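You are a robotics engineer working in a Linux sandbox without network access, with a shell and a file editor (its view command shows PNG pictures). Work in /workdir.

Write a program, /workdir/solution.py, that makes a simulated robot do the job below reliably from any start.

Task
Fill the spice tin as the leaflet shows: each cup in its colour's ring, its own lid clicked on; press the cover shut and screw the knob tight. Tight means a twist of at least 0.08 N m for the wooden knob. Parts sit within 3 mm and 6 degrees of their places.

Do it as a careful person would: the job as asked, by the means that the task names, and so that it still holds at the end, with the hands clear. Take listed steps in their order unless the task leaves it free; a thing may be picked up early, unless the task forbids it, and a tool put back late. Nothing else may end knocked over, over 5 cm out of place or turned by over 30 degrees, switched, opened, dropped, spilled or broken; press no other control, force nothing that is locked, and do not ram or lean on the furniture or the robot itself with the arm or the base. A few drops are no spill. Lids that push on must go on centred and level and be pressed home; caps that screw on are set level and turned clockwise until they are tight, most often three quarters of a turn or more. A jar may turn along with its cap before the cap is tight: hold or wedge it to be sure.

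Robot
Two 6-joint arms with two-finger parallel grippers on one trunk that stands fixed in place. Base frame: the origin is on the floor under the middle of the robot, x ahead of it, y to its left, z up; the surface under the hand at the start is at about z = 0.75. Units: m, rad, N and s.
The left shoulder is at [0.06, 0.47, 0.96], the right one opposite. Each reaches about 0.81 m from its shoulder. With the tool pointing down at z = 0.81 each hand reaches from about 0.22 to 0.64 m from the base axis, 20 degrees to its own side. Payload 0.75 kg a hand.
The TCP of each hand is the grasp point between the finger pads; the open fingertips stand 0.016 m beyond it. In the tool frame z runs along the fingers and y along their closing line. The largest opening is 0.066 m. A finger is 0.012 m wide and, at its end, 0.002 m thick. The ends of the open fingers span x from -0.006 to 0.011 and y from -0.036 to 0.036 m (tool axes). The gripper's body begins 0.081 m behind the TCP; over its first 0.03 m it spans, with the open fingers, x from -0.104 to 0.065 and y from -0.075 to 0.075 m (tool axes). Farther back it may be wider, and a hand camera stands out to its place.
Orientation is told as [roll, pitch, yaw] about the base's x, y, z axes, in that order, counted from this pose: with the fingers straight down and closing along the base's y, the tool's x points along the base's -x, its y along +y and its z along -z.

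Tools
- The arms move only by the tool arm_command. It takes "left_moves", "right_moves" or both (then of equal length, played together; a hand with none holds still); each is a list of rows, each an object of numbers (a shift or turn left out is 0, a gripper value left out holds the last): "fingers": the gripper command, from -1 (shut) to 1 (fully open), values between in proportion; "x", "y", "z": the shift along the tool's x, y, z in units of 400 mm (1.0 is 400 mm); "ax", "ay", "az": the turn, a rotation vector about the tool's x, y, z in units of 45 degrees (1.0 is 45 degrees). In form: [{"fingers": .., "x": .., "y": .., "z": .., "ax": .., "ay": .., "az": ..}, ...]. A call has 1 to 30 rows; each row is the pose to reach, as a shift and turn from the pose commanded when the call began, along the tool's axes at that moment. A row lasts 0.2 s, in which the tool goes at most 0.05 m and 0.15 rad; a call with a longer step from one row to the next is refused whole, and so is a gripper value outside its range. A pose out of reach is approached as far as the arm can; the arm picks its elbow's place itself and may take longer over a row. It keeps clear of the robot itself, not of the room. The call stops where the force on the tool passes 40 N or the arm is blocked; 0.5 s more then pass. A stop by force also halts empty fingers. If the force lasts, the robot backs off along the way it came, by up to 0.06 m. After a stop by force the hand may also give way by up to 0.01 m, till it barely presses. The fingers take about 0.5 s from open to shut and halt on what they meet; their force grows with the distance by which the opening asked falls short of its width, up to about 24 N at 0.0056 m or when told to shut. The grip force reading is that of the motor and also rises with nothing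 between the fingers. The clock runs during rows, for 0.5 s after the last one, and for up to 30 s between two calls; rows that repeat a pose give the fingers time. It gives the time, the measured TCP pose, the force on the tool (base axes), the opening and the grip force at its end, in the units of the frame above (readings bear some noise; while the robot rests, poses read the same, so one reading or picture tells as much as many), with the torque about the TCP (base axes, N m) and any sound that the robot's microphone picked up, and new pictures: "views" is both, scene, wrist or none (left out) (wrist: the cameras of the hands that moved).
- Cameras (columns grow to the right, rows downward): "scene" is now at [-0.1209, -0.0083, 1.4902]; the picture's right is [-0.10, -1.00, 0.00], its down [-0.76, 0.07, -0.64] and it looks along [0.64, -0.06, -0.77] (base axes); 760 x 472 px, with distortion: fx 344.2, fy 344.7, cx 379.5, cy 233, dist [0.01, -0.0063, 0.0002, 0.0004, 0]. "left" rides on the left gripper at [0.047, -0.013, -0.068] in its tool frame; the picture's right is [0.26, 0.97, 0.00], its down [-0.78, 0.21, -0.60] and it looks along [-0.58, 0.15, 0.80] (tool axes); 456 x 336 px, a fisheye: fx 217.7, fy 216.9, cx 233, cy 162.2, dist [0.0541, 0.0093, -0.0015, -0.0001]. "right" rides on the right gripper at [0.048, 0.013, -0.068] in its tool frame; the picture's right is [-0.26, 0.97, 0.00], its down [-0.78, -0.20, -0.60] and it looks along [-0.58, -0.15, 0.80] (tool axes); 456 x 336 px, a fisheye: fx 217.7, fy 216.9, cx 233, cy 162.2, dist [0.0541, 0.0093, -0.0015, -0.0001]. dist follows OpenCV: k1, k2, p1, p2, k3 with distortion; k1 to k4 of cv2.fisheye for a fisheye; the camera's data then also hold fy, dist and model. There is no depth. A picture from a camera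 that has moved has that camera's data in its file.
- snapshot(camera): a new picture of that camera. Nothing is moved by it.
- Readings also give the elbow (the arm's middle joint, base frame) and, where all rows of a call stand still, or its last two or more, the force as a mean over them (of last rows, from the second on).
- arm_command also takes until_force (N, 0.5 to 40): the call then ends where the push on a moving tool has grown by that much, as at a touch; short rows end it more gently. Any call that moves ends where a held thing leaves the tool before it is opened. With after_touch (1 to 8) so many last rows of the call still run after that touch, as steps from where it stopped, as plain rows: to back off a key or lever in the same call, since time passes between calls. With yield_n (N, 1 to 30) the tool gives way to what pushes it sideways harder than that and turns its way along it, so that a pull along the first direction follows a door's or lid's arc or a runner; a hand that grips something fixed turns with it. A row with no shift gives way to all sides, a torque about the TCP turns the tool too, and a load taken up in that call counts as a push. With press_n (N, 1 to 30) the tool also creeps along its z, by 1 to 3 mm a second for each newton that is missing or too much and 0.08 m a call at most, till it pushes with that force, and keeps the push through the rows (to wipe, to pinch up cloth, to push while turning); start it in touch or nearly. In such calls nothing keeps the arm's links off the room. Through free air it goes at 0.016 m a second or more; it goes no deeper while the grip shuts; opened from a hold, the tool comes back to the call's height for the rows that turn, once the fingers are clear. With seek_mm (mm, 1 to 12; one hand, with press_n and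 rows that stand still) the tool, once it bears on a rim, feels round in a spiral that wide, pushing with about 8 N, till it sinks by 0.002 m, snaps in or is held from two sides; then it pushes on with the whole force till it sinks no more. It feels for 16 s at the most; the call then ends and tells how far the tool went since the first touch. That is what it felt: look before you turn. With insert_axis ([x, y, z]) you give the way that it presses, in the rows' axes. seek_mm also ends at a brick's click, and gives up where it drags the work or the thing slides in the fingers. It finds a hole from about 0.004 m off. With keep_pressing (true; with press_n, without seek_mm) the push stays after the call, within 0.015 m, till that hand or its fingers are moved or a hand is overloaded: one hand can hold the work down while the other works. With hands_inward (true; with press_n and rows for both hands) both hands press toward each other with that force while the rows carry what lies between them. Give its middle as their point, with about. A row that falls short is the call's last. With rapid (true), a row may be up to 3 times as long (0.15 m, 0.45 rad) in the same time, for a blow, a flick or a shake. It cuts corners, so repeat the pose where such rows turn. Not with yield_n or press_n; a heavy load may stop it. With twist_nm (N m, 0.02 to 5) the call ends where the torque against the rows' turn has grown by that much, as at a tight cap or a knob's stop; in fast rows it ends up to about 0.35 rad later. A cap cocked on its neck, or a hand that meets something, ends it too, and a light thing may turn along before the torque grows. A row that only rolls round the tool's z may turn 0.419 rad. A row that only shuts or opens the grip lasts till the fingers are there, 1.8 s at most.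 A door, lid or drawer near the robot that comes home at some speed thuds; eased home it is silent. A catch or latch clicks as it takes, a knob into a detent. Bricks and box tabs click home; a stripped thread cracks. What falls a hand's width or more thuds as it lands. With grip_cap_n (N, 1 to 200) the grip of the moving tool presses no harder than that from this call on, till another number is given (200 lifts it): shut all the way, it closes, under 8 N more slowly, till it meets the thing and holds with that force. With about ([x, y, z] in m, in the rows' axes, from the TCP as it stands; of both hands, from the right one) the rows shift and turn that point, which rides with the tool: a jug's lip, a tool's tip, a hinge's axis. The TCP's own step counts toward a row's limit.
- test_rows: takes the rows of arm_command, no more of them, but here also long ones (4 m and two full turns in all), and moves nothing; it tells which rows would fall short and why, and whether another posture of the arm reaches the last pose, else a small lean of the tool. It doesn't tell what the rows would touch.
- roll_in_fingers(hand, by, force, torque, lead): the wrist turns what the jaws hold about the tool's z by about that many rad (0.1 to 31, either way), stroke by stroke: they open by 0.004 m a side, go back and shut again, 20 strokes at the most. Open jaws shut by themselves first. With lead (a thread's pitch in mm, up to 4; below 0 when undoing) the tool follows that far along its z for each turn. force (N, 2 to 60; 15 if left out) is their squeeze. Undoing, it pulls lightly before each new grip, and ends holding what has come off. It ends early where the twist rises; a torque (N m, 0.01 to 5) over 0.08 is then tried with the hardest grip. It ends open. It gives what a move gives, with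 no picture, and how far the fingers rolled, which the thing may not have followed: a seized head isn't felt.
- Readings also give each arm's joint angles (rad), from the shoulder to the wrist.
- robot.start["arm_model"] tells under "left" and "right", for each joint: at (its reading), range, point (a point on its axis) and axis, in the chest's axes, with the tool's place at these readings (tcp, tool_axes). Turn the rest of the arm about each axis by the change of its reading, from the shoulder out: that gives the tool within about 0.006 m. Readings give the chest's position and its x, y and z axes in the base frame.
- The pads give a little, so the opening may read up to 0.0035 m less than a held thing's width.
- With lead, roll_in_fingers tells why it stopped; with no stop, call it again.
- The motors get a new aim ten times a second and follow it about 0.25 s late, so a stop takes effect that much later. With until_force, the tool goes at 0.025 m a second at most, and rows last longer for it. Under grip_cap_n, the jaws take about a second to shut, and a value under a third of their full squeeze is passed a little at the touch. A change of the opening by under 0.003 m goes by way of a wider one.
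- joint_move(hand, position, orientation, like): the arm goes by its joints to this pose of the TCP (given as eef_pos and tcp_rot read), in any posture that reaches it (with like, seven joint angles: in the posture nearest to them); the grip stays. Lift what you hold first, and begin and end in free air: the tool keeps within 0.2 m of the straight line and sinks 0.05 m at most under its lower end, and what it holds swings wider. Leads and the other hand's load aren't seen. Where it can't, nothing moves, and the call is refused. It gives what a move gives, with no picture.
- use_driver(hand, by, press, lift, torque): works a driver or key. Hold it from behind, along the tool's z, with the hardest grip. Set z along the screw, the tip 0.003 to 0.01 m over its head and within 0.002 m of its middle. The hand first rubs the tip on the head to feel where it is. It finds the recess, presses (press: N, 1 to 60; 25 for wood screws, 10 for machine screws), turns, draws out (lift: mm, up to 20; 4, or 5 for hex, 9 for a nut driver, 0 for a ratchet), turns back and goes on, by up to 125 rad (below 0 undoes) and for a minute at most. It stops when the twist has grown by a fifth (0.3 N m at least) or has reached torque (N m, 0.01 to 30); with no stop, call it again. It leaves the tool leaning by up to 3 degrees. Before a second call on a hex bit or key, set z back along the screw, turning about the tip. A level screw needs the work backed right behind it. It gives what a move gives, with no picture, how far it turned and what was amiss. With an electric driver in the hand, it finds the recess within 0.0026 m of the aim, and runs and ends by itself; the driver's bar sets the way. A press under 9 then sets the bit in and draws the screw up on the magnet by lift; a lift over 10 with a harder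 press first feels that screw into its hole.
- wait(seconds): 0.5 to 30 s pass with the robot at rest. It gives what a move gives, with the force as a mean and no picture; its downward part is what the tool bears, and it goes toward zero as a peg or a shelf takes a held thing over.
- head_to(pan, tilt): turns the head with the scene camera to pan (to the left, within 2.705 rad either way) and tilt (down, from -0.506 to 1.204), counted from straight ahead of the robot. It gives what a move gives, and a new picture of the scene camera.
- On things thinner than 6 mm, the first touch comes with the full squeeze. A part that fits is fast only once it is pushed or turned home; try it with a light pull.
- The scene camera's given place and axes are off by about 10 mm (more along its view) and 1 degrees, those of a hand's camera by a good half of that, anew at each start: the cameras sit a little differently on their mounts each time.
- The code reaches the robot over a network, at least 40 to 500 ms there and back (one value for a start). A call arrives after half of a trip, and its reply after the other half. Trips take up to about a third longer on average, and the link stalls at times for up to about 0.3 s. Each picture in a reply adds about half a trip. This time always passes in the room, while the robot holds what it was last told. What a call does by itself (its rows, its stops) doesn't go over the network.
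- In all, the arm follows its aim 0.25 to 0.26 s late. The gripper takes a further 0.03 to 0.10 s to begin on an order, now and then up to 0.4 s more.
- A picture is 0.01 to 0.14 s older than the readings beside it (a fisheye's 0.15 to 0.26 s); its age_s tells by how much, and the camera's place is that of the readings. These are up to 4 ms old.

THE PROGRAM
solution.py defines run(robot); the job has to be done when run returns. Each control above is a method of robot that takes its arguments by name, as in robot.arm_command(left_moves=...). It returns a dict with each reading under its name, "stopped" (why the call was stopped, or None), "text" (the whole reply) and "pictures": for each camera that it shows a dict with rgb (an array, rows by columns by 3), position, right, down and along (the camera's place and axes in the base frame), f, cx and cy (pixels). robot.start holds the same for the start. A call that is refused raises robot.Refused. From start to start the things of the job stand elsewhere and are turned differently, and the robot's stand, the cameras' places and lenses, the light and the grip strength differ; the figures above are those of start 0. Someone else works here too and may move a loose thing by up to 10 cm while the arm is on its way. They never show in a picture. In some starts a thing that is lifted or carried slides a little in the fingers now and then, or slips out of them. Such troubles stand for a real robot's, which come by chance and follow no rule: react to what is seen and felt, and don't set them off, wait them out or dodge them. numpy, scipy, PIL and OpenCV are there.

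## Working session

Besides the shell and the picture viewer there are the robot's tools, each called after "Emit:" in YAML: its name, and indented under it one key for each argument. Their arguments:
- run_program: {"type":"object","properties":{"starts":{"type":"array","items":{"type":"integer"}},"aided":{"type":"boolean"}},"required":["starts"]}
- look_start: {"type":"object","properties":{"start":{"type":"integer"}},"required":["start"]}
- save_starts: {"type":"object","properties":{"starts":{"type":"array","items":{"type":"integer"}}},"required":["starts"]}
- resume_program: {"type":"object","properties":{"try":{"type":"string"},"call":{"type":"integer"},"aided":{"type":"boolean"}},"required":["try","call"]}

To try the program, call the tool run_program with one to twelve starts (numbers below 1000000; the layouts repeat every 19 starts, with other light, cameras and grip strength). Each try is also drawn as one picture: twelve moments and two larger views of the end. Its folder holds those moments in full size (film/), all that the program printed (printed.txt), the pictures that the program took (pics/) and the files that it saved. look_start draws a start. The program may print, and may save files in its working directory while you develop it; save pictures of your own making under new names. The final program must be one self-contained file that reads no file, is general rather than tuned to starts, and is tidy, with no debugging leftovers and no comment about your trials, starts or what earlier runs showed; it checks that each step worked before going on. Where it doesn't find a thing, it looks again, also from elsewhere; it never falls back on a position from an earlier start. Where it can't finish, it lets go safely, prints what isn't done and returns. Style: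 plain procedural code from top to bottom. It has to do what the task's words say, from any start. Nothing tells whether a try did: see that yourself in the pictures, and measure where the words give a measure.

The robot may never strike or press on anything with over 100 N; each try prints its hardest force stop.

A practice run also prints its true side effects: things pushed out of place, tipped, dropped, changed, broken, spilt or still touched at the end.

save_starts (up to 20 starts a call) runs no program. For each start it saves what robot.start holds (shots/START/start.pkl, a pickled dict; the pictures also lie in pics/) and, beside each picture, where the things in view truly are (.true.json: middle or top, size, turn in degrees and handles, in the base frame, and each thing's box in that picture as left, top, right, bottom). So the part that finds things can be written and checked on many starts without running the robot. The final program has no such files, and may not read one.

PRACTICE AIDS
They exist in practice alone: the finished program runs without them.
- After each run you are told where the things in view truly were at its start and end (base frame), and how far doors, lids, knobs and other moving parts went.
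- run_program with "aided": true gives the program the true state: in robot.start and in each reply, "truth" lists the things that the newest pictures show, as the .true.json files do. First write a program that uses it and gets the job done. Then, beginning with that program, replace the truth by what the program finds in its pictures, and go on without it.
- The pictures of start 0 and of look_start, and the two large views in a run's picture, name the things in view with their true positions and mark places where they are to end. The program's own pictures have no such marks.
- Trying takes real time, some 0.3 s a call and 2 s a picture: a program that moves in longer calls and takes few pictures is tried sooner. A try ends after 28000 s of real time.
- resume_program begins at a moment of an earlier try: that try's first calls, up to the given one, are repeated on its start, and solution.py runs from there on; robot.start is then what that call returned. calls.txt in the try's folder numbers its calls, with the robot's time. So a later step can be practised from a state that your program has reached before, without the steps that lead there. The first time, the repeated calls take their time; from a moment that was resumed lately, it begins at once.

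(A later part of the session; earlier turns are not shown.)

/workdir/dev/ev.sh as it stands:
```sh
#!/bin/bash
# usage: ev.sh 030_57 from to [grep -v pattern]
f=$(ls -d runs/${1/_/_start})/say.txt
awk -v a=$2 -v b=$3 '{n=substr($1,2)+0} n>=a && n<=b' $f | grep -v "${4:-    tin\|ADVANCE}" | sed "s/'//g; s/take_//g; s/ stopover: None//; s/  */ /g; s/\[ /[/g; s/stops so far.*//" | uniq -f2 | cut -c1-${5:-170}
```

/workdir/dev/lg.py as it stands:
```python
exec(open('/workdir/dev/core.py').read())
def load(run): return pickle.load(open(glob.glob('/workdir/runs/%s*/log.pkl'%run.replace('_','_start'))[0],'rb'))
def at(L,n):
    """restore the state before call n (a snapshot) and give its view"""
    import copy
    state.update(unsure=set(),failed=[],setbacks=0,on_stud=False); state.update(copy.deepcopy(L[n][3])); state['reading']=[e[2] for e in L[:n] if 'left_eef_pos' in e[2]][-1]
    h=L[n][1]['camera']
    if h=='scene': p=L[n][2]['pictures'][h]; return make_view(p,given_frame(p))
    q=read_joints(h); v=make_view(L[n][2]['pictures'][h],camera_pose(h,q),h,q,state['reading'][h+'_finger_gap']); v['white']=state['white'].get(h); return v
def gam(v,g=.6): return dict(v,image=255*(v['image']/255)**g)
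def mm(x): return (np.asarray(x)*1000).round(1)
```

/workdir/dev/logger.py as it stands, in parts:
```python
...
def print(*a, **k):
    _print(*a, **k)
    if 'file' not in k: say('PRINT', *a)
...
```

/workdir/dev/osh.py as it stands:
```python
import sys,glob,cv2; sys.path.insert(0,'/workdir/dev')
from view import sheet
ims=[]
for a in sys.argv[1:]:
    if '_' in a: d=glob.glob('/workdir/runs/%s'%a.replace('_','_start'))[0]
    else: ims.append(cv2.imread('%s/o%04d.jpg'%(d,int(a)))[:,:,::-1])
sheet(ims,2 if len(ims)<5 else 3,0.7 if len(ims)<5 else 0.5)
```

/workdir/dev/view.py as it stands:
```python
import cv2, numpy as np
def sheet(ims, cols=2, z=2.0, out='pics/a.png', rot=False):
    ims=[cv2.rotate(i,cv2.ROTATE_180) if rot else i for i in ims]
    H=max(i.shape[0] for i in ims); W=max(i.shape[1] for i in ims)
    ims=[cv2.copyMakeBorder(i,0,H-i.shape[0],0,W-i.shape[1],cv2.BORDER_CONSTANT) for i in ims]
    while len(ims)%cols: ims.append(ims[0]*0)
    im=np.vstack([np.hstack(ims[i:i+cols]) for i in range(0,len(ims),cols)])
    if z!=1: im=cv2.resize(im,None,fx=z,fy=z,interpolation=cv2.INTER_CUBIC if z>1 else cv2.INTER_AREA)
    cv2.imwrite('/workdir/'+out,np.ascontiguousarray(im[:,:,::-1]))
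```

```bash
cd /workdir; ls shots | head -30 | tr '\n' ' '; ls shots/1001 shots/1001/pics start0 start0/pics; python - <<'E'
import json,glob
d=json.load(open(glob.glob('/workdir/shots/1001/pics/*scene*.true.json')[0]))
print(type(d), list(d)[:5] if isinstance(d,dict) else len(d))
for t in (d['things'] if isinstance(d,dict) and 'things' in d else d): print(str(t)[:230])
E
```

```text
0 1 10 1001 1002 1003 1004 1005 1006 1007 1008 1009 1010 1011 1012 1013 1014 1015 1016 1017 1018 1019 11 12 13 14 15 16 17 18 shots/1001:
pics
start.pkl

shots/1001/pics:
000_left.json
000_left.png
000_left.true.json
000_right.json
000_right.png
000_right.true.json
000_scene.json
000_scene.png
000_scene.true.json

start0:
pics

start0/pics:
000_left.json
000_left.png
000_right.json
000_right.png
000_scene.json
000_scene.png
<class 'dict'> ['time_s', 'things']
{'name': 'green spice cup', 'centre': [0.503, 0.269, 0.779], 'size': [0.048, 0.048, 0.042], 'yaw': -88.0, 'tilt': 0, 'foot_top_z': [0.758, 0.8], 'box': [300, 235, 317, 253]}
{'name': 'brown spice cup', 'centre': [0.274, 0.371, 0.779], 'size': [0.048, 0.048, 0.042], 'yaw': 166.0, 'tilt': 0, 'foot_top_z': [0.758, 0.8], 'box': [242, 296, 265, 319]}
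{'name': 'yellow spice cup', 'centre': [0.442, 0.148, 0.779], 'size': [0.048, 0.048, 0.042], 'yaw': -120.0, 'tilt': 0, 'foot_top_z': [0.758, 0.8], 'box': [334, 251, 351, 271]}
{'name': 'red spice cup', 'centre': [0.28, 0.16, 0.779], 'size': [0.048, 0.048, 0.042], 'yaw': -90.0, 'tilt': 0, 'foot_top_z': [0.758, 0.8], 'box': [320, 296, 340, 320]}
{'name': 'blue spice cup', 'centre': [0.44, 0.34, 0.779], 'size': [0.048, 0.048, 0.042], 'yaw': -90.0, 'tilt': 0, 'foot_top_z': [0.758, 0.8], 'box': [271, 250, 290, 270]}
{'name': 'orange spice cup', 'centre': [0.371, 0.18, 0.779], 'size': [0.048, 0.048, 0.042], 'yaw': 90.0, 'tilt': 0, 'foot_top_z': [0.758, 0.8], 'box': [319, 269, 337, 291]}
{'name': 'black spice cup', 'centre': [0.44, 0.25, 0.779], 'size': [0.048, 0.048, 0.042], 'yaw': -90.0, 'tilt': 0, 'foot_top_z': [0.758, 0.8], 'box': [300, 250, 319, 271]}
{'name': 'brass spice spoon', 'centre': [0.52, 0.34, 0.786], 'size': [0.019, 0.007, 0.057], 'yaw': -90.0, 'tilt': 0, 'foot_top_z': [0.758, 0.815], 'box': [283, 234, 290, 243]}
{'name': 'brass pestle', 'centre': [0.52, 0.16, 0.787], 'size': [0.014, 0.014, 0.058], 'yaw': -90.0, 'tilt': 0, 'foot_top_z': [0.758, 0.816], 'box': [340, 234, 345, 245]}
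{'name': 'green cup lid', 'centre': [0.384, -0.225, 0.764], 'size': [0.054, 0.054, 0.012], 'yaw': 38.0, 'tilt': 0, 'foot_top_z': [0.758, 0.77], 'box': [457, 274, 476, 292]}
{'name': 'brown cup lid', 'centre': [0.32, 0.261, 0.764], 'size': [0.054, 0.054, 0.012], 'yaw': 30.0, 'tilt': 0, 'foot_top_z': [0.758, 0.77], 'box': [288, 288, 308, 307]}
{'name': 'yellow cup lid', 'centre': [0.352, -0.419, 0.764], 'size': [0.054, 0.054, 0.012], 'yaw': 141.0, 'tilt': 0, 'foot_top_z': [0.758, 0.77], 'box': [527, 286, 549, 304]}
{'name': 'red cup lid', 'centre': [0.302, -0.307, 0.764], 'size': [0.054, 0.054, 0.012], 'yaw': -99.0, 'tilt': 0, 'foot_top_z': [0.758, 0.77], 'box': [491, 300, 513, 319]}
{'name': 'blue cup lid', 'centre': [0.357, 0.374, 0.764], 'size': [0.054, 0.054, 0.012], 'yaw': -118.0, 'tilt': 0, 'foot_top_z': [0.758, 0.77], 'box': [254, 276, 274, 293]}
{'name': 'orange cup lid', 'centre': [0.265, -0.17, 0.764], 'size': [0.054, 0.054, 0.012], 'yaw': 135.0, 'tilt': 0, 'foot_top_z': [0.758, 0.77], 'box': [442, 310, 463, 331]}
{'name': 'black cup lid', 'centre': [0.52, 0.429, 0.761], 'size': [0.054, 0.054, 0.012], 'yaw': -94.0, 'tilt': 10, 'foot_top_z': [0.75, 0.772], 'box': [255, 237, 272, 251]}
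```

View /workdir/runs/032_start97/film.png

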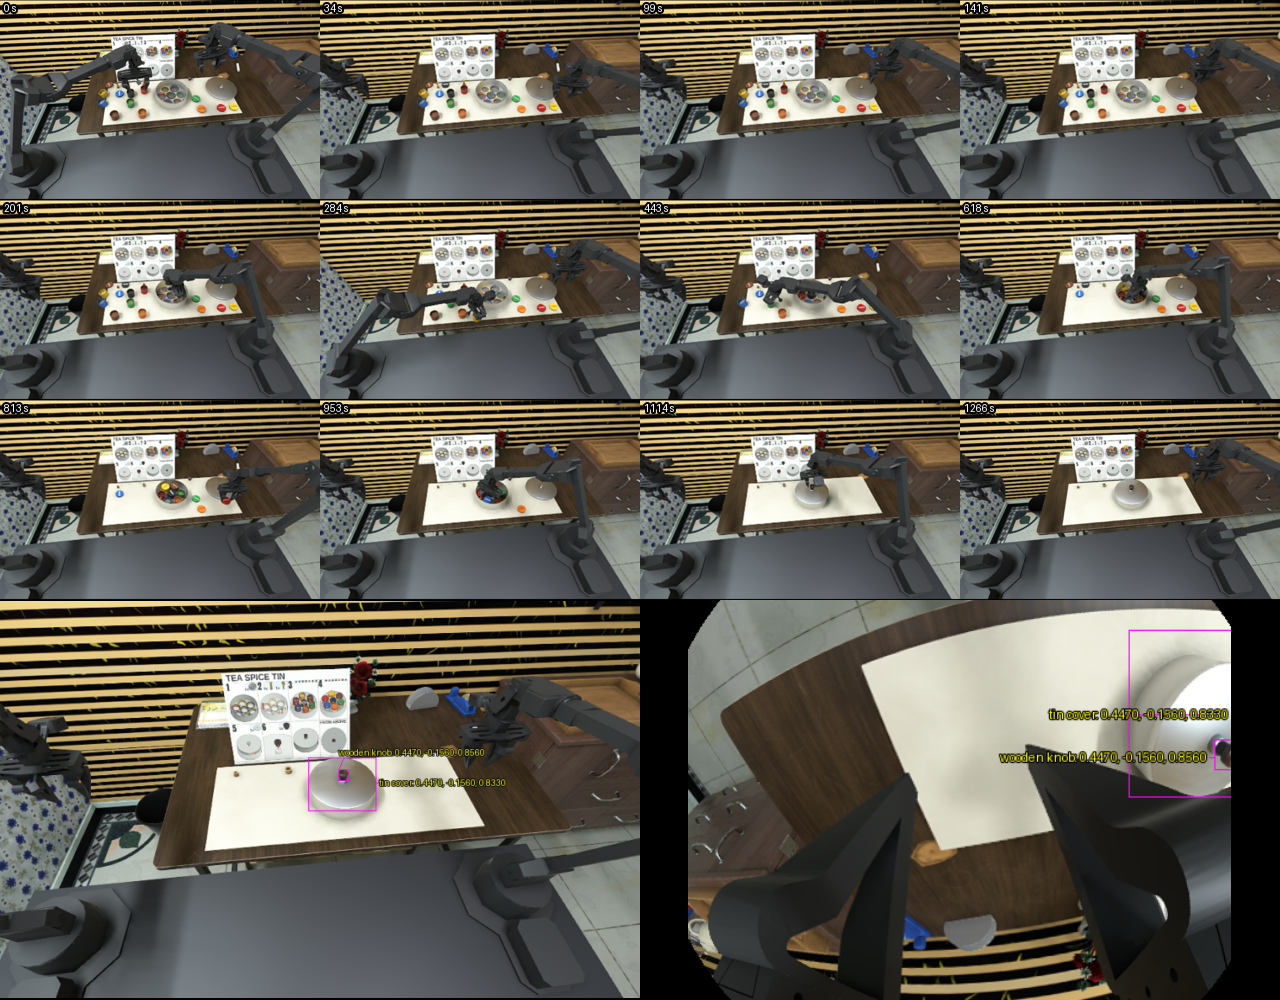

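View /workdir/start0/pics/000_scene.png

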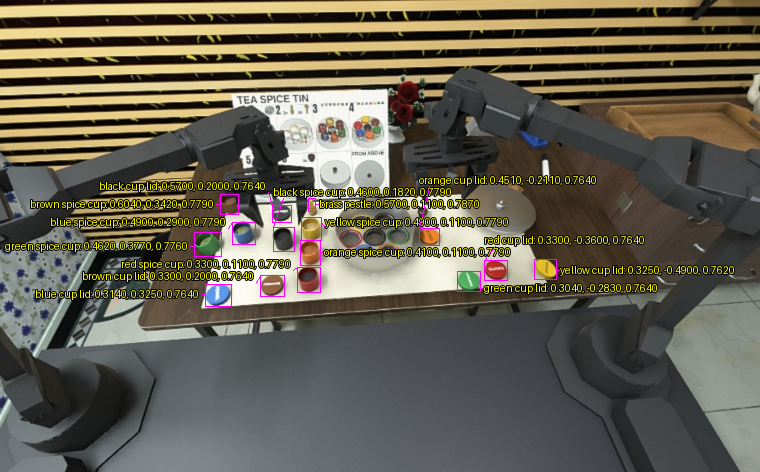

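```bash
cd /workdir; dev/ev.sh 032_101 33 140 "    tin\|ADVANCE\|   held" 200 | tail -62
```

```text
[33 100] travel left [0.571 0.065 0.871] room 41.9 err [-1. -3.2 2. -3.8 1.4 -4.7]
[34 100] locate brass-pestle True 0.84 0.84 moved [0.8 0.5 0. ] tilt [0.8 2.5] vs truth [4.8 3.2 1. ] 0
[37 105] grasped brass-pestle tool [572.7 66.2 822.3] F [-4.24, 3.91, 3.37] T [-0.13, -0.11, -0.08] gap 13.2
[39 107] in hand brass-pestle KEPT 0.68/0.65 49 slid [-1.6 -1.2 0.6 21.1 -10.3 -11.2] near [-1. -1.4 -0.1 25.9 -2.6 -6.2] gap 13.2
[40 112] travel left [0.305 -0.135 0.901] room 26.0 err [-0.6 1.5 2.2 -1.6 -2.8 0.7]
[41 112] in hand brass-pestle KEPT 0.69/0.64 50 slid [-0.2 0.2 0.1 -4. -5.4 1.9] gap 13.2
[47 120] set down tool [303.2 -134.6 867.9] F [-1.0, 0.8, -5.2] T [-0.11, -0.08, 0.07] gap 28.0
[47 120] PLAN brass-pestle {hand: right, lean: 0.3, cost: 0.25, yaw: 0.52, leave_yaw: 2.09,}
[48 126] travel left [0.32 0.47 1. ] room 29.4 err [-2.7 -2.3 1.4 -3.9 2.2 -1.5]
[49 131] travel right [0.305 -0.138 0.872] room 43.4 err [-2.7 0.6 -1. -2.7 5.8 3.6]
[50 131] locate brass-pestle True 0.85 0.85 moved [1.5 -4.4 0.1] tilt [1.4 4. ] vs truth [6.1 1.6 1.1] 0
[53 135] grasped brass-pestle tool [306.3 -142.3 822.2] F [0.14, 1.82, 3.7] T [-0.07, 0.11, 0.03] gap 13.4
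[55 136] in hand brass-pestle KEPT 0.89/0.89 66 slid [-2.2 -1.1 2.7 14.7 -13.6 -4.9] near [-1.9 -1.1 2.7 15.4 -9.1 -2.5] gap 13.4
[57 144] travel right [0.414 -0.036 0.903] room 13.0 err [0.3 -0.9 1.4 0.3 -9.4 -1.7]
[58 144] in hand brass-pestle KEPT 0.91/0.92 67 slid [0.3 0.1 -0.5 0.2 -6.3 -0.5] gap 13.4
[60 146] in hand brass-pestle KEPT 0.82/0.81 60 slid [0.3 0.1 -0.7 -0.2 -7.8 -0.2] gap 13.4
[64 151] hover brass-pestle [0.7 -0.4 20. ]
[67 155] lowered brass-pestle [12.9, 10.3, 0.5] snapped False tool [414.7 -35.9 828.4] F [0.6, 2.6, 2.1] T [-0.04, 0.08, 0.04] gap 13.4
[71 158] SEATED brass-pestle 0.78 62 seat [-0.2 -0.4 0. ] tilt [1.8 0.3] snapped False
[71 158] PLAN brass-spoon {hand: left, lean: 0.0, cost: 0.11, yaw: -3.14, leave_yaw: -3.14, stopover: (array([0.305, -0.018, 0.759]), 0.0)}
[72 165] travel right [0.32 -0.47 1. ] room 46.6 err [0.4 1.1 -0.4 1.3 -2.9 -0.4]
[73 171] travel left [0.572 0.245 0.87 ] room 40.0 err [-2.1 2.2 -1.3 0.5 7.9 -0.6]
[74 171] locate brass-spoon True 0.77 0.77 moved [2.7 0.8 0.5] tilt [1.9 -0.3] vs truth [4.6 3.5 2. ] 0
[77 175] grasped brass-spoon tool [575. 246. 821.9] F [-2.64, 1.2, 2.74] T [-0.08, -0.14, 0.01] gap 3.4
[79 177] in hand brass-spoon NEW 0.72/0.48 33 slid [0.1 1.8 -0.5 -18.8 11.6 -5.8] near [0.2 2. -1.7 -33.4 0.7 0.2] gap 3.4
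[80 183] travel left [0.305 -0.02 0.9 ] room 41.2 err [1.2 -1.6 1. -3. -6.3 5.2]
[81 183] in hand brass-spoon KEPT 0.65/0.56 30 slid [0.4 0. 0. -0.4 7.7 1. ] gap 3.4
[86 191] set down tool [304.4 -18.6 867.5] F [0.2, 0.3, -4.9] T [-0.09, -0.01, -0.05] gap 17.4
[86 191] PLAN brass-spoon {hand: right, lean: 0.6, cost: 0.48, yaw: 0.0, leave_yaw: 0.0,}
[87 196] travel left [0.32 0.47 1. ] room 46.7 err [0.1 -1. -1.9 -1.9 7. -6.8]
[88 201] travel right [0.307 -0.022 0.87 ] room 38.2 err [1.3 -1.3 0.2 -3.2 -5.4 -1.3]
[89 201] locate brass-spoon True 0.52 0.52 moved [3. -12.7 0. ] tilt [-1.6 -0.3] vs truth [9.6 -11.7 2. ] 0
[89 201] PLAN brass-spoon {hand: right, lean: 0.6, cost: 0.53, yaw: 0.0, leave_yaw: 0.0,}
[90 203] travel right [0.31 -0.035 0.87 ] room 47.9 err [0.3 2. 1.7 6.2 -3.6 6. ]
[91 203] locate brass-spoon True 0.52 0.52 moved [0. 0.4 -0. ] tilt [-1.6 -0.3] vs truth [9.7 -11.3 2. ] 0
[94 207] PRINT brass spoon: the fingers did not get hold of it
[97 215] travel right [0.285 -0.049 0.889] room 44.8 err [2.9 -1.5 1. 3.2 -1.9 -8.4]
[99 219] travel right [0.309 -0.06 0.889] room 50.1 err [-2. 2.2 1.2 1.3 1.9 0.6]
[101 225] travel right [0.279 -0.025 0.889] room 51.6 err [1.9 -2.2 -0.5 -4.9 -0.9 -2.8]
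[102 225] guesses 0.04 13 [0.279 -0.013] 0.0 [0.279 -0.013] 0.0 [0.279 -0.017] 0.0 [0.275 -0.013] 0.0 [0.275 -0.013] 0.0
[102 225] EXAMINED brass-spoon [0.308 -0.03 0.788] True 0.39 0.43 0.41 0.41 0.41 0.44 0.67 0.41 0.33 0.49 0.28 0.33 0.43 0.42 0.32 [0.27 -0.006 0.76 ] tilt 0.00 vs truth [-0.1 -9.1 35. ] 90
[102 225] PLAN brass-spoon {hand: right, lean: 0.3, cost: 0.55, yaw: 0.0, leave_yaw: 0.0,}
[103 232] travel right [0.27 -0.005 0.87 ] room 38.0 err [0.3 -0.4 -0.5 -4.2 2.5 1.3]
[104 232] locate brass-spoon False 0.39 0.39 moved [16.4 4.4 0. ] tilt [0.5 -0. ] vs truth [16.3 -4.8 35. ] 90
[104 232] PRINT brass spoon: it is not where it was
[108 243] travel right [0.249 -0.027 0.889] room 38.5 err [-1.7 2.3 0.6 3. 2.7 0.8]
[110 246] travel right [0.274 -0.035 0.889] room 45.1 err [-1.2 0.4 1.1 3.2 -3.7 -1.6]
[112 252] travel right [0.241 -0.003 0.889] room 45.1 err [1.6 -1.9 -0.5 -1.7 4.4 1.1]
[113 252] guesses 0.04 32 [0.275 0.003] 1.6 [0.263 0.011] 0.0 [0.263 0.011] 0.0 [0.267 0.003] 0.0 [0.263 0.007] 0.0
[113 252] EXAMINED brass-spoon [0.27 -0.006 0.788] True 0.47 0.74 0.46 0.33 0.40 0.54 0.46 0.44 0.44 0.37 0.59 0.33 0.38 0.29 0.47 [0.286 -0.025 0.77 ] tilt 1.69 vs truth [4.9 -2.4 13.2] 90
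[113 252] PRINT brass spoon: no hand can reach it
[113 252] PRINT Not finished: gave up on the brass spoon. Still to do: brass spoon, black cup, yellow cup, brown cup, red cup, green cup, blue cup, orange cup, black lid, yellow lid, brown lid, red li
[114 282] travel right [0.32 -0.47 1. ] room 48.9 err [-2.2 -0.3 -1.6 -1.2 10.4 3. ]
```

```bash
cd /workdir; cat dev/crop.py; cat dev/q7.py; python dev/osh.py 032_101 89 91 102 113
```

```text
exec(open('/workdir/dev/lg.py').read())
# crop.py part radius run n n run n ...
part=tuple(sys.argv[1].split('-')); R=int(sys.argv[2]); ims=[]
for a in sys.argv[3:]:
    if '_' in a: L=load(a); continue
    v=at(L,int(a)); f=where(part)
    if f is None: f=seat_of(part)
    ims.append(overlay(v,[],4,(middle_of(part[1],f),R))[::-1,::-1])
sheet(ims,min(len(ims),4),1)
exec(open('/workdir/dev/lg.py').read())
L=load(sys.argv[1]); ims=[]
f0=fit_outline; R=[]
def fit_outline(*a,**k):
    r=f0(*a,**k); R.append(r); return r
part=tuple(sys.argv[2].split('-'))
for n in map(int,sys.argv[3:]):
    v=at(L,n); R.clear(); share,seen=locate(v,part,state['loose'][part],0.02)
    print(n,share,[('%.2f'%r[2],'%.0f'%np.degrees(tilt_of(r[0]))) for r in R],'beyond',beyond_mat(carried(np.linalg.inv(mat_pose()),seen[:3,3])),state['mat'][:2,3])
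    ims.append(overlay(gam(v),[(carried(seen,shape_of(part)(carried(np.linalg.inv(seen),v['frame'][:3,3]))[:,:3]),(255,0,255))],3,(middle_of(part[1],seen),260))[::-1,::-1])
sheet(ims,3,1)
```

View /workdir/pics/a.png

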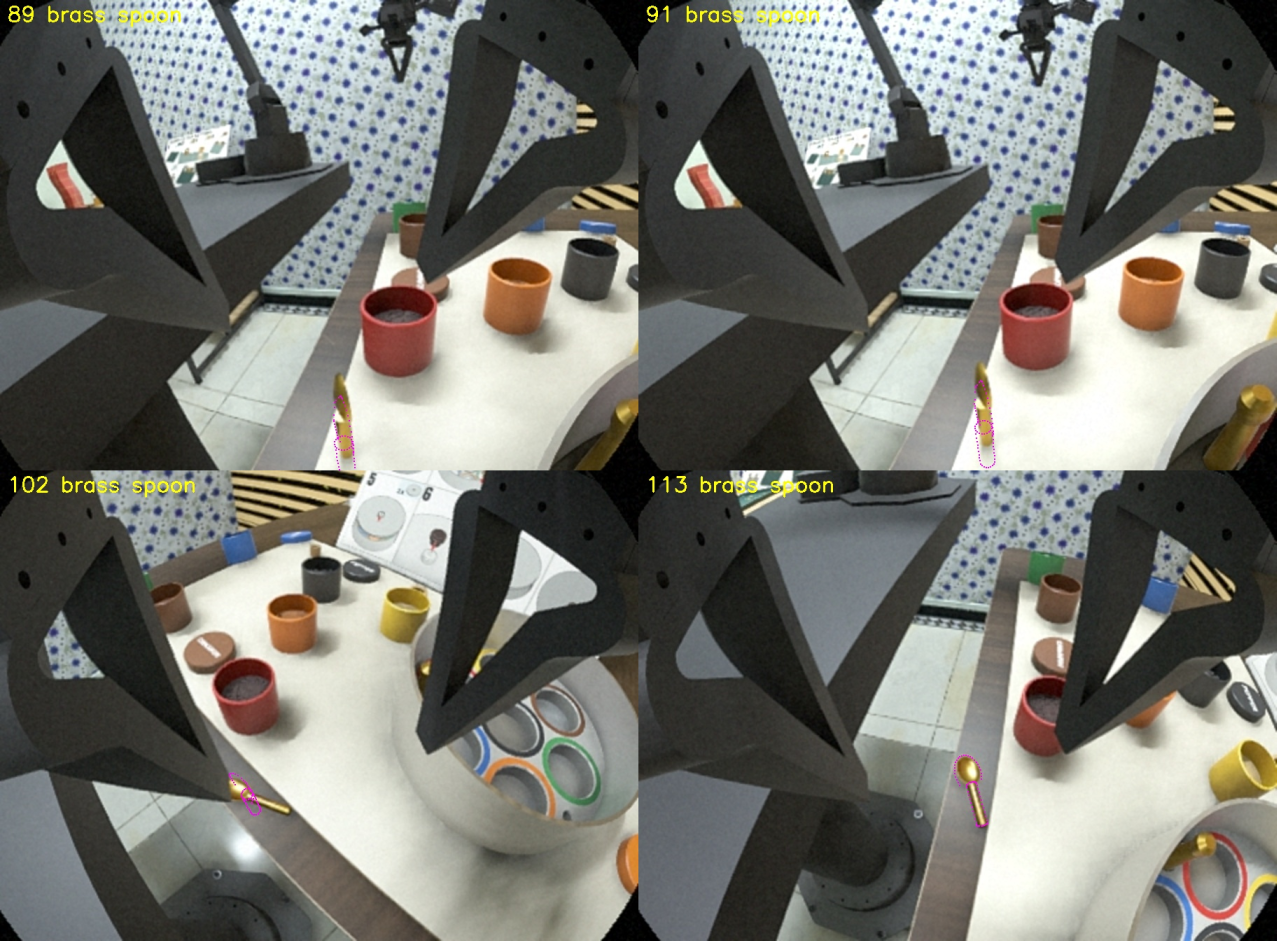

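```bash
cd /workdir; for d in runs/030_* runs/032_*; do echo "$(basename $d): $(grep PRINT $d/say.txt | grep -v 'The tin is' | sed 's/PRINT //; s/ [0-9]*\]/]/' | cut -c1-70 | head -6 | tr '\n' ';')"; done; dev/ev.sh 032_113 33 135 "    tin\|ADVANCE\|   held" 190 | head -70
```

```text
030_start57: [311] orange cup: it is not where it was;[669] wooden knob: it is not on its stud;[693] wooden knob: it is not to be found;[716] wooden knob: it is not to be found;[739] wooden knob: it is not to be found;[762] wooden knob: it is not to be found;
030_start59: [86] brass spoon: the fingers did not get hold of it;[117] brass spoon: it is not where it was;[151] brass spoon: the fingers did not get hold of it;[186] brass spoon: the fingers did not get hold of it;[222] brass spoon: the fingers did not get hold of it;[234] black cup: the fingers did not get hold of it;
030_start60: 
030_start61: [557] wooden knob: it is not to be found;[580] wooden knob: it is not to be found;[603] wooden knob: it is not to be found;[626] wooden knob: it is not to be found;[649] wooden knob: it is not to be found;[672] wooden knob: it is not to be found;
030_start63: [95] brass spoon: it is not where it was;[132] brass spoon: the fingers did not get hold of it;[163] brass spoon: it is not where it was;[197] brass spoon: the fingers did not get hold of it;[228] brass spoon: it is not where it was;[236] black cup: it slipped out of the fingers;
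030_start64: [138] brown cup: the fingers did not get hold of it;
030_start65: [79] black cup: it is not where it was;[105] black cup: it is not where it was;[131] black cup: it is not where it was;[154] black cup: it is not to be found;[180] black cup: it is not where it was;[206] black cup: it is not where it was;
030_start66: [304] black lid: it does not sit in its place;[327] black lid: it is not to be found;[350] black lid: it is not to be found;[373] black lid: it is not to be found;[396] black lid: it is not to be found;[419] black lid: it is not to be found;
030_start68: [564] wooden knob: it is not on its stud;[588] wooden knob: it is not to be found;[611] wooden knob: it is not to be found;[634] wooden knob: it is not to be found;[657] wooden knob: it is not to be found;[680] wooden knob: it is not to be found;
030_start69: [90] black cup: it slipped out of the fingers;[509] steel cover: it slipped out of the fingers;[510] steel cover: the right arm stopped in row 1 (right hand): the he;[586] wooden knob: it is not to be found;[609] wooden knob: it is not to be found;[632] wooden knob: it is not to be found;
030_start72: [109] brass spoon: it slipped out of the fingers;[134] brass spoon: it is not where it was;[160] brass spoon: no hand can reach it;[160] brass spoon: no hand can reach it;[160] brass spoon: no hand can reach it;[432] black lid: the fingers did not get hold of it;
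030_start74: [275] black lid: it does not sit in its place;[298] black lid: it is not to be found;[321] black lid: it is not to be found;[344] black lid: it is not to be found;[367] black lid: it is not to be found;[390] black lid: it is not to be found;
032_start100: [153] yellow cup: it is not where it was;[528] green lid: it does not sit in its place;[547] green lid: it is not where it was;[592] green lid: it does not sit in its place;[630] green lid: it does not sit in its place;[667] green lid: it does not sit in its place;
032_start101: [94] brass spoon: the fingers did not get hold of it;[104] brass spoon: it is not where it was;[113] brass spoon: no hand can reach it;[113] brass spoon: no hand can reach it;[113] brass spoon: no hand can reach it;[113] brass spoon: no hand can reach it;
032_start105: [336] orange cup: it slipped out of the fingers;[408] yellow lid: it is not where it was;
032_start107: [324] black lid: it is not where it was;[512] orange lid: it lies badly in the fingers;
032_start108: 
032_start109: [107] yellow cup: it is not where it was;
032_start110: 
032_start111: 
032_start112: 
032_start113: [43] brass pestle: it slipped out of the fingers;[44] brass pestle: the right arm stopped in row 1 (right hand): the he;[118] brass spoon: it is not where it was;[130] brass spoon: it is not where it was;[333] blue cup: it is not where it was;[534] blue lid: it is not where it was;
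032_start97: [210] red cup: the fingers did not get hold of it;
032_start99: 
[33 96] travel left [0.32 0.47 1. ] room 89.4 err [0.9 -1.3 -2.2 -1.8 9.2 -5.2]
[34 101] travel right [0.513 0.007 0.871] room 38.9 err [1.4 -3.3 -1.4 -1.1 3.4 -9.2]
[35 101] locate brass-pestle True 0.79 0.79 moved [-0.9 2.6 0. ] tilt [-0.6 0.3] vs truth [-5.1 1.6 0.8] 0
[42 109] grasped brass-pestle tool [512.5 10.6 822.6] F [4.86, 4.74, -0.45] T [0.02, 0.12, -0.06] gap 12.9
[43 111] PRINT brass pestle: it slipped out of the fingers
[44 111] ! arm_command stopped in row 1 (right hand): the held thing left the tool; the commanded pose is now the measured one
[44 111] PRINT brass pestle: the right arm stopped in row 1 (right hand): the held thing left the tool; the commanded pose is now the measured one
[45 116] travel right [0.32 -0.47 1. ] room 62.3 err [3.1 1.6 -4.1 -5. 7.2 6. ]
[47 122] travel left [0.34 -0.082 0.896] room 55.7 err [-0.4 -0.3 -0.5 0.6 6.1 3. ]
[49 124] travel left [0.468 -0.002 0.883] room 45.9 err [-0.2 -3.8 -1.1 -4.7 2.4 -1.6]
[51 128] travel left [0.421 0.154 0.933] room 51.4 err [-1.6 0.1 -6.7 7.5 4.4 -3.2]
[53 131] travel left [0.23 0.162 0.933] room 85.4 err [-1. 2.8 -0. 8.9 10.3 3.8]
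[55 134] travel left [0.225 0.018 0.933] room 85.5 err [-1.5 0.3 -1.7 0.6 0. 9. ]
[57 140] travel left [0.32 0.47 1. ] room 88.1 err [1.5 -2.8 -2.9 -0.3 10.7 -10.1]
[58 143] travel right [0.343 -0.187 0.927] room 91.2 err [2.6 0.8 0.8 -1.2 -1.3 -9.5]
[60 146] travel right [0.49 -0.252 0.941] room 86.4 err [0.7 2.2 1.5 2.1 -6.5 -0. ]
[62 150] travel right [0.421 -0.468 0.941] room 89.7 err [2.1 2.8 -0.6 7.5 -2.6 1. ]
[64 152] travel right [0.231 -0.477 0.941] room 94.2 err [0.8 1.4 -0.2 -4.1 -5.6 -1.3]
[66 155] travel right [0.223 -0.335 0.941] room 93.6 err [0. -3.4 -1.6 -2.9 5.7 -13.1]
[67 155] guesses 1.0 57 [0.516 0.009] 0.0 [0.508 0.189] 0.0 [0.528 0.193] 1.6 [0.536 0.197] 1.6 [0.536 0.001] 1.6
[68 170] travel right [0.32 -0.47 1. ] room 106.9 err [-0.9 1.7 -1.1 3.5 4. 6.6]
[69 175] travel left [0.47 0.046 0.869] room 55.6 err [0.6 0.4 -3.3 2.1 10.2 1.2]
[71 178] travel left [0.457 0.01 0.869] room 39.4 err [1.6 -1.2 -2.4 -1.7 1.6 3.2]
[73 184] travel left [0.515 0.097 0.897] room 39.7 err [-0.7 -3.7 -3.7 5.2 2.8 1.2]
[74 184] guesses 0.04 27 [0.517 0.009] 0.0 [0.541 -0.007] 1.6 [0.545 0.005] 1.6 [0.529 0.001] 1.6 [0.553 0.009] 1.6
[74 184] EXAMINED brass-pestle [0.516 0.009 0.788] True 0.79 0.86 0.86 0.49 0.36 0.00 0.45 0.55 0.00 0.56 0.00 0.48 0.32 0.62 0.00 [0.517 0.011 0.759] tilt 0.00 vs truth [-2.8 0.6 0.6] 0
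[74 184] PLAN brass-pestle {hand: right, lean: 0.5, cost: 0.45, yaw: 0.79, leave_yaw: 2.09,}
[75 191] travel left [0.32 0.47 1. ] room 58.9 err [3.5 0.4 -5.7 -3.5 5.2 -7.2]
[76 196] travel right [0.515 0.008 0.871] room 38.7 err [-1.4 -0.1 1. 0.8 4.3 -1. ]
[77 196] locate brass-pestle True 0.80 0.80 moved [-2.3 1.2 -0. ] tilt [-0.3 -0.2] vs truth [-5.2 1.8 0.6] 0
[81 201] grasped brass-pestle tool [513.1 10.9 822.4] F [-4.41, -4.2, 0.71] T [-0.06, 0.01, 0.0] gap 12.9
[83 202] in hand brass-pestle KEPT 0.88/0.81 65 slid [-0.4 0.1 2.2 -2.5 -11.7 1. ] near [0.1 0.3 2. -6.6 -2.5 1.5] gap 12.9
[84 208] travel right [0.356 -0.088 0.902] room 13.6 err [0.4 1.7 0.7 -2.3 -6.4 10.6]
[85 208] in hand brass-pestle NEW 0.72/0.50 53 slid [-3.1 -1. 3.2 11.8 -30.3 -6.8] gap 12.9
[87 209] in hand brass-pestle KEPT 0.80/0.76 59 slid [0.1 -0.2 -1.1 5.4 -13.7 -3.3] gap 12.9
[90 212] hover brass-pestle [-0.3 -0.3 20.7]
[93 216] lowered brass-pestle [13.0, 10.6, 0.5] snapped False tool [356.2 -88.5 829.3] F [0.9, 3.0, 2.7] T [0.0, 0.09, -0.02] gap 12.9
[97 220] SEATED brass-pestle 0.88 70 seat [0.1 0.3 0. ] tilt [3. 1.4] snapped False
[97 220] PLAN brass-spoon {hand: left, lean: 0.0, cost: 0.02, yaw: 0.0, leave_yaw: 0.0, stopover: (array([0.357, 0.081, 0.759]), 0.0)}
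[98 226] travel right [0.32 -0.47 1. ] room 43.9 err [-1.8 0.3 -1.4 8.5 -0.8 7.4]
[99 230] travel left [0.516 0.186 0.87 ] room 42.3 err [1.1 2.5 -0.3 1.4 0. 1.5]
[100 230] locate brass-spoon True 0.58 0.58 moved [2. 7.1 -0.2] tilt [0.3 -0. ] vs truth [-2.5 6. 1.1] 0
[103 234] grasped brass-spoon tool [518.9 192.7 819.9] F [4.9, -3.1, 4.88] T [0.02, 0.11, -0.1] gap 3.2
[105 236] in hand brass-spoon NEW 0.80/0.31 20 slid [-7.4 -2. -2.1 27.5 -13.9 -0.5] near [-1.6 -3.7 0.7 57.1 -2.1 -3.7] gap 3.2
[107 244] travel left [0.354 0.08 0.897] room 38.6 err [-0. 0.9 2. 0.1 1.1 -3.1]
[108 244] in hand brass-spoon NEW 0.57/0.04 23 slid [2. -1.6 1.6 23.9 -2. 3.1] gap 1.4
[115 253] set down tool [356.3 78.4 873.9] F [0.7, 0.7, -4.1] T [-0.15, -0.05, -0.06] gap 17.5
[115 253] PLAN brass-spoon {hand: right, lean: 0.6, cost: 0.48, yaw: 0.0, leave_yaw: 0.0,}
[116 257] travel left [0.32 0.47 1. ] room 53.5 err [-1.2 -0.6 0.5 -4.6 0. -3.7]
[117 263] travel right [0.351 0.076 0.869] room 36.9 err [4.4 0.5 -0.9 0.7 3.7 -7.5]
[118 263] locate brass-spoon False 0.46 0.46 moved [-2.1 3.6 0. ] tilt [0. 0.2] vs truth [-7.7 0.1 1.1] 0
[118 263] PRINT brass spoon: it is not where it was
[121 270] travel right [0.32 -0.47 1. ] room 45.7 err [-1. -1.8 -4.6 5.7 4.3 3.3]
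[122 274] travel left [0.33 0.1 0.882] room 71.7 err [-3.6 -0.2 -1.6 1.2 2.1 -1.6]
[124 278] travel left [0.323 0.072 0.882] room 68.8 err [-1.8 -0.6 0.8 -5.2 -0.8 -6.4]
[126 284] travel left [0.356 0.112 0.882] room 67.4 err [-2. -3.2 -0.1 0.8 -3.6 -0.7]
[127 284] guesses 0.04 28 [0.361 0.081] 0.0 [0.357 0.081] 0.0 [0.357 0.081] 0.0 [0.361 0.081] 0.0 [0.353 0.085] 0.0
[127 284] EXAMINED brass-spoon [0.355 0.078 0.787] True 0.63 0.63 0.58 0.59 0.63 0.67 0.30 0.54 0.55 0.50 0.50 0.57 0.41 0.42 0.37 [0.359 0.081 0.758] tilt 0.00 vs truth [-1.9 -1.1 0.9] 0
[127 284] PLAN brass-spoon {hand: right, lean: 0.5, cost: 0.39, yaw: 0.0, leave_yaw: 0.0,}
[128 291] travel left [0.32 0.47 1. ] room 63.8 err [2.2 1. -0.9 -2.7 4.9 -8.8]
[129 296] travel right [0.356 0.079 0.869] room 37.2 err [-0.9 -3.1 -1. -2. 6.6 -3.2]
[130 296] locate brass-spoon False 0.45 0.45 moved [-6.8 0.3 -0. ] tilt [0.1 -0.1] vs truth [-8.6 -0.9 0.8] 0
[130 296] PRINT brass spoon: it is not where it was
[133 304] travel right [0.32 -0.47 1. ] room 48.0 err [-1.4 1.9 -4.5 8.3 3.3 1.1]
[134 308] travel left [0.333 0.102 0.882] room 71.4 err [3.4 3.7 0.2 1.1 -1.5 10.4]
```

```bash
cd /workdir; cat dev/core.py; cat dev/view.py | head -30; grep -H "locate brass-spoon" runs/030_*/say.txt runs/032_*/say.txt | sed 's/runs.//; s/.say.txt//; s/  */ /g; s/locate brass-spoon//; s/tilt \[[^]]*\]//' | cut -c1-120
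```

```text
import sys, glob, pickle, json; sys.path.insert(0,'/workdir/dev')
for _f in sorted(glob.glob('/workdir/src/*.py')): exec(compile(open(_f).read(),_f,'exec'))
from view import sheet
np.set_printoptions(precision=4, suppress=True, linewidth=170)
def overlay(view, items, z=2, crop=None):
    im=cv2.resize(view['image'].astype(np.uint8),None,fx=z,fy=z,interpolation=cv2.INTER_CUBIC)
    for pts,col in items:
        for u in project(view,pts): 
            x,y=((u+.5)*z-.5).round().astype(int)
            if 0<=x<im.shape[1]-1 and 0<=y<im.shape[0]-1: im[y:y+2,x:x+2]=col
    if crop is not None:
        c=((project(view,np.array(crop[0],float))+.5)*z).astype(int); r=crop[1]
        im=cv2.copyMakeBorder(im,r,r,r,r,cv2.BORDER_CONSTANT); c=np.clip(c,0,np.array(im.shape[1::-1])-2*r); im=im[c[1]:c[1]+2*r,c[0]:c[0]+2*r]
    return im
import cv2, numpy as np
def sheet(ims, cols=2, z=2.0, out='pics/a.png', rot=False):
    ims=[cv2.rotate(i,cv2.ROTATE_180) if rot else i for i in ims]
    H=max(i.shape[0] for i in ims); W=max(i.shape[1] for i in ims)
    ims=[cv2.copyMakeBorder(i,0,H-i.shape[0],0,W-i.shape[1],cv2.BORDER_CONSTANT) for i in ims]
    while len(ims)%cols: ims.append(ims[0]*0)
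    im=np.vstack([np.hstack(ims[i:i+cols]) for i in range(0,len(ims),cols)])
    if z!=1: im=cv2.resize(im,None,fx=z,fy=z,interpolation=cv2.INTER_CUBIC if z>1 else cv2.INTER_AREA)
    cv2.imwrite('/workdir/'+out,np.ascontiguousarray(im[:,:,::-1]))
030_start57:[80 192]  True 0.55 18 col 0.71 moved [ 1.3 3.9 -0.4]  vs truth [-5.6 -0.1 0.5] 0
030_start59:[59 124]  True 0.55 22 col 0.62 moved [ 1.7 1.6 -0.3]  vs truth [ 0.6 -11.1 -0.3] 0
030_start59:[78 154]  False 0.43 16 col 0.84 moved [ 4. -10.6 0. ]  vs truth [ 3.9 -18.1 -0.2] 0
030_start59:[80 158]  True 0.62 24 col 0.53 moved [-8. 8.9 0. ]  vs truth [ -1.4 -20.2 -0.3] 0
030_start59:[111 215]  False 0.43 15 col 0.34 moved [ 1.4 -17. 4.5]  vs truth [ -7.1 -23.9 32.3] 90
030_start59:[113 217]  False 0.34 12 col 0.37 moved [ 1.5 -8. 4.5]  vs truth [ -7.1 -26.8 32.3] 90
030_start59:[115 218]  False 0.46 16 col 0.42 moved [ 1.9 -9. 4.5]  vs truth [ -6.7 -31.9 32.3] 90
030_start59:[117 220]  False 0.47 17 col 0.35 moved [ 0.2 -13.1 3.2]  vs truth [ -4.4 -32. 32.3] 90
030_start59:[142 270]  True 0.50 16 col 0.32 moved [ 2.5 -23.9 4.5]  vs truth [ -5.9 -26.9 32.3] 90
030_start59:[144 272]  False 0.42 15 col 0.46 moved [ 0.3 -3.4 0. ]  vs truth [ -5.6 -30.3 32.3] 90
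030_start59:[146 273]  True 0.51 19 col 0.29 moved [ 1.1 -3.9 3.2]  vs truth [ -3.6 -35. 32.3] 90
030_start59:[176 329]  False 0.38 11 col 0.39 moved [ 0.3 -23.2 4.5]  vs truth [ -7.9 -26.5 32.2] 90
030_start59:[178 331]  False 0.46 16 col 0.37 moved [ 1.7 -3. 4.5]  vs truth [ -6.8 -30.2 32.2] 90
030_start59:[180 333]  True 0.56 19 col 0.29 moved [-0.8 3.4 3.2]  vs truth [ -5.5 -43.9 32.2] 90
030_start59:[211 391]  False 0.38 15 col 0.43 moved [ -0.7 -18.1 3.3]  vs truth [ -4.8 -25.4 32.3] 90
030_start59:[213 393]  False 0.46 17 col 0.41 moved [-1. -6.5 3.2]  vs truth [ -5.3 -29.9 32.2] 90
030_start59:[215 394]  True 0.56 20 col 0.33 moved [ 0. -7.8 3.2]  vs truth [ -4.3 -35.2 32.2] 90
030_start60:[54 127]  True 0.53 18 col 0.43 moved [ 1.4 4.7 -0.4]  vs truth [ 2.5 -3.5 1.4] 0
030_start61:[56 125]  False 0.47 15 col 0.63 moved [ 2.9 -1.1 0.6]  vs truth [ 5.9 -2.9 1.3] 0
030_start61:[58 127]  False 0.41 14 col 0.57 moved [-5.2 8.8 0. ]  vs truth [ 5.8 -4.9 1.3] 0
030_start61:[60 128]  False 0.48 16 col 0.57 moved [-1.3 10. 0. ]  vs truth [ 5.7 -3.7 1.3] 0
030_start61:[62 130]  True 0.55 18 col 0.60 moved [-1.3 11.2 0. ]  vs truth [ 5.7 -2.5 1.3] 0
030_start63:[73 165]  True 0.62 25 col 0.62 moved [ 1.4 -0.2 0.6]  vs truth [3.7 1.9 1.7] 0
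030_start63:[89 198]  True 0.52 15 col 0.52 moved [ 7.7 -21.2 0. ]  vs truth [ 14.3 -20.5 1.7] 0
030_start63:[91 200]  False 0.46 16 col 0.51 moved [-2.6 7.7 -0. ]  vs truth [ 11.6 -12.9 1.7] 0
030_start63:[93 204]  False 0.45 18 col 0.54 moved [-8.1 -0.1 -0. ]  vs truth [ 4.2 -13.5 1.7] 0
030_start63:[95 206]  False 0.32 12 col 0.46 moved [-0.1 0.9 0. ]  vs truth [ 4.2 -12.7 1.8] 0
030_start63:[120 257]  False 0.30 12 col 0.46 moved [-4.4 -9.8 0. ]  vs truth [ 3.8 -11.4 2.1] 0
030_start63:[122 259]  False 0.30 12 col 0.53 moved [-0.5 -2.3 -0. ]  vs truth [ 3.8 -11.9 2.1] 0
030_start63:[124 261]  True 0.54 19 col 0.56 moved [-1.1 -0.2 0. ]  vs truth [ 3.3 -13.9 2.1] 0
030_start63:[157 323]  False 0.45 18 col 0.43 moved [ -4.6 -11.2 -0. ]  vs truth [ 3.8 -12.7 2.2] 0
030_start63:[159 325]  False 0.46 18 col 0.42 moved [-0.3 -2.8 0. ]  vs truth [ 4.2 -12.4 2.2] 0
030_start63:[161 327]  False 0.42 15 col 0.53 moved [-0.8 0.8 -0. ]  vs truth [ 3.8 -12.8 2.2] 0
030_start63:[163 329]  False 0.46 17 col 0.46 moved [ 0.1 -1.2 -0. ]  vs truth [ 4.6 -10.8 2.2] 0
030_start63:[188 381]  False 0.33 13 col 0.50 moved [-4.7 -6.2 -0. ]  vs truth [ 3.9 -11.8 2.3] 0
030_start63:[190 383]  False 0.32 12 col 0.44 moved [0.2 1.5 0. ]  vs truth [ 4.9 -12.1 2.4] 0
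030_start63:[192 385]  True 0.57 21 col 0.45 moved [-1.7 -5. 0. ]  vs truth [ 3. -18.7 2.4] 0
030_start63:[222 443]  False 0.38 15 col 0.60 moved [-8.1 -2.7 0. ]  vs truth [ 4.6 -12.3 2.5] 0
030_start63:[224 445]  False 0.33 12 col 0.46 moved [-0.1 1.5 0. ]  vs truth [ 4.7 -12.2 2.5] 0
030_start63:[226 447]  False 0.33 12 col 0.45 moved [-0.2 -2.4 -0. ]  vs truth [ 4.5 -12. 2.5] 0
030_start63:[228 449]  False 0.30 11 col 0.55 moved [-0.2 -1.8 -0. ]  vs truth [ 4.5 -11.5 2.5] 0
030_start64:[59 135]  True 0.61 20 col 0.76 moved [1.3 3.7 0.4]  vs truth [-9.5 3.6 1.7] 0
030_start65:[56 121]  True 0.61 20 col 0.70 moved [ 0.5 3.4 -0.1]  vs truth [ 2.6 -2.3 1.9] 0
030_start66:[57 121]  True 0.72 23 col 0.63 moved [4.8 0.3 0.4]  vs truth [-2.5 7. 1.3] 0
030_start68:[55 128]  True 0.50 17 col 0.72 moved [0.3 2.2 0.1]  vs truth [-3.7 -0.6 1.3] 0
030_start69:[58 135]  True 0.52 17 col 0.63 moved [ 0.8 1.6 -0.2]  vs truth [-0.2 -1.9 0.7] 0
030_start72:[76 171]  True 0.67 22 col 0.65 moved [ 1.5 -1.5 -0.7]  vs truth [11.6 -4.1 -4.3] 0
030_start72:[94 202]  True 0.62 20 col 0.66 moved [ 9.3 15.7 -0.3]  vs truth [18. 9.5 -4.6] 0
030_start72:[96 205]  True 0.70 23 col 0.63 moved [-1. -1.7 0. ]  vs truth [17.1 7.7 -4.6] 0
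030_start72:[134 284]  False 0.09 3 col 0.03 moved [ 4.4 16.4 -0. ]  vs truth [ 184. -418.4 768.2] 90
030_start72:[160 341]  False 0.26 9 col 0.06 moved [12.1 15.9 -0. ]  vs truth [417. 633.3 767.2] 90
030_start74:[57 137]  False 0.47 16 col 0.70 moved [ 3.5 1.7 -0.5]  vs truth [ 1.4 -3. 0.3] 0
030_start74:[59 139]  True 0.69 22 col 0.69 moved [-3.8 14.6 0. ]  vs truth [ 1.9 -2.2 0.3] 0
032_start100:[76 196]  True 0.83 0.83 moved [-0.3 -3.3 0.2]  vs truth [ 9.2 -12.1 1.6] 0
032_start101:[74 171]  True 0.77 0.77 moved [2.7 0.8 0.5]  vs truth [4.6 3.5 2. ] 0
032_start101:[89 201]  True 0.52 0.52 moved [ 3. -12.7 0. ]  vs truth [ 9.6 -11.7 2. ] 0
032_start101:[91 203]  True 0.52 0.52 moved [ 0. 0.4 -0. ]  vs truth [ 9.7 -11.3 2. ] 0
032_start101:[104 232]  False 0.39 0.39 moved [16.4 4.4 0. ]  vs truth [16.3 -4.8 35. ] 90
032_start105:[61 142]  True 0.70 0.70 moved [2.8 0.1 0.2]  vs truth [1.1 0.4 1. ] 0
032_start105:[77 173]  True 0.81 0.81 moved [-2.3 -0.3 0. ]  vs truth [-1.2 0.3 1. ] 0
032_start107:[61 155]  True 0.81 0.81 moved [ 1.2 -1.1 -0.3]  vs truth [ 0.3 -4.6 -0. ] 0
032_start108:[58 144]  True 0.81 0.81 moved [ 1.3 -1.5 0.2]  vs truth [ 7.9 -5.1 1.3] 0
032_start109:[60 156]  True 0.78 0.78 moved [ 0.3 -0.2 0.7]  vs truth [ 3.3 -4.5 1.6] 0
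032_start110:[72 170]  True 0.80 0.80 moved [ 2.2 -1.3 -0.7]  vs truth [ 5.8 -8. 0.7] 0
032_start110:[91 206]  True 0.84 0.84 moved [ 0.3 -0.5 0.2]  vs truth [ 3.3 -3.9 0.9] 0
032_start111:[58 141]  True 0.61 0.61 moved [0.6 2.3 0.3]  vs truth [-5.9 3.2 1.3] 0
032_start112:[60 151]  True 0.81 0.81 moved [ 0.7 -0.3 -0.8]  vs truth [ 2.3 -5.1 0.3] 0
032_start113:[100 230]  True 0.58 0.58 moved [ 2. 7.1 -0.2]  vs truth [-2.5 6. 1.1] 0
032_start113:[118 263]  False 0.46 0.46 moved [-2.1 3.6 0. ]  vs truth [-7.7 0.1 1.1] 0
032_start113:[130 296]  False 0.45 0.45 moved [-6.8 0.3 -0. ]  vs truth [-8.6 -0.9 0.8] 0
032_start113:[142 330]  True 0.67 0.67 moved [-2.4 1.4 0. ]  vs truth [-3.3 1.5 0.9] 0
032_start97:[61 145]  True 0.76 0.76 moved [-1.6 -1.3 -0.6]  vs truth [ 0.9 -14. -0.2] 0
032_start97:[76 175]  True 0.86 0.86 moved [1.4 1.5 0.1]  vs truth [-0.2 -8. -0.1] 0
032_start99:[56 130]  True 0.90 0.90 moved [ 3.7 -3.5 0.4]  vs truth [ 6.9 -5.2 1.8] 0
```

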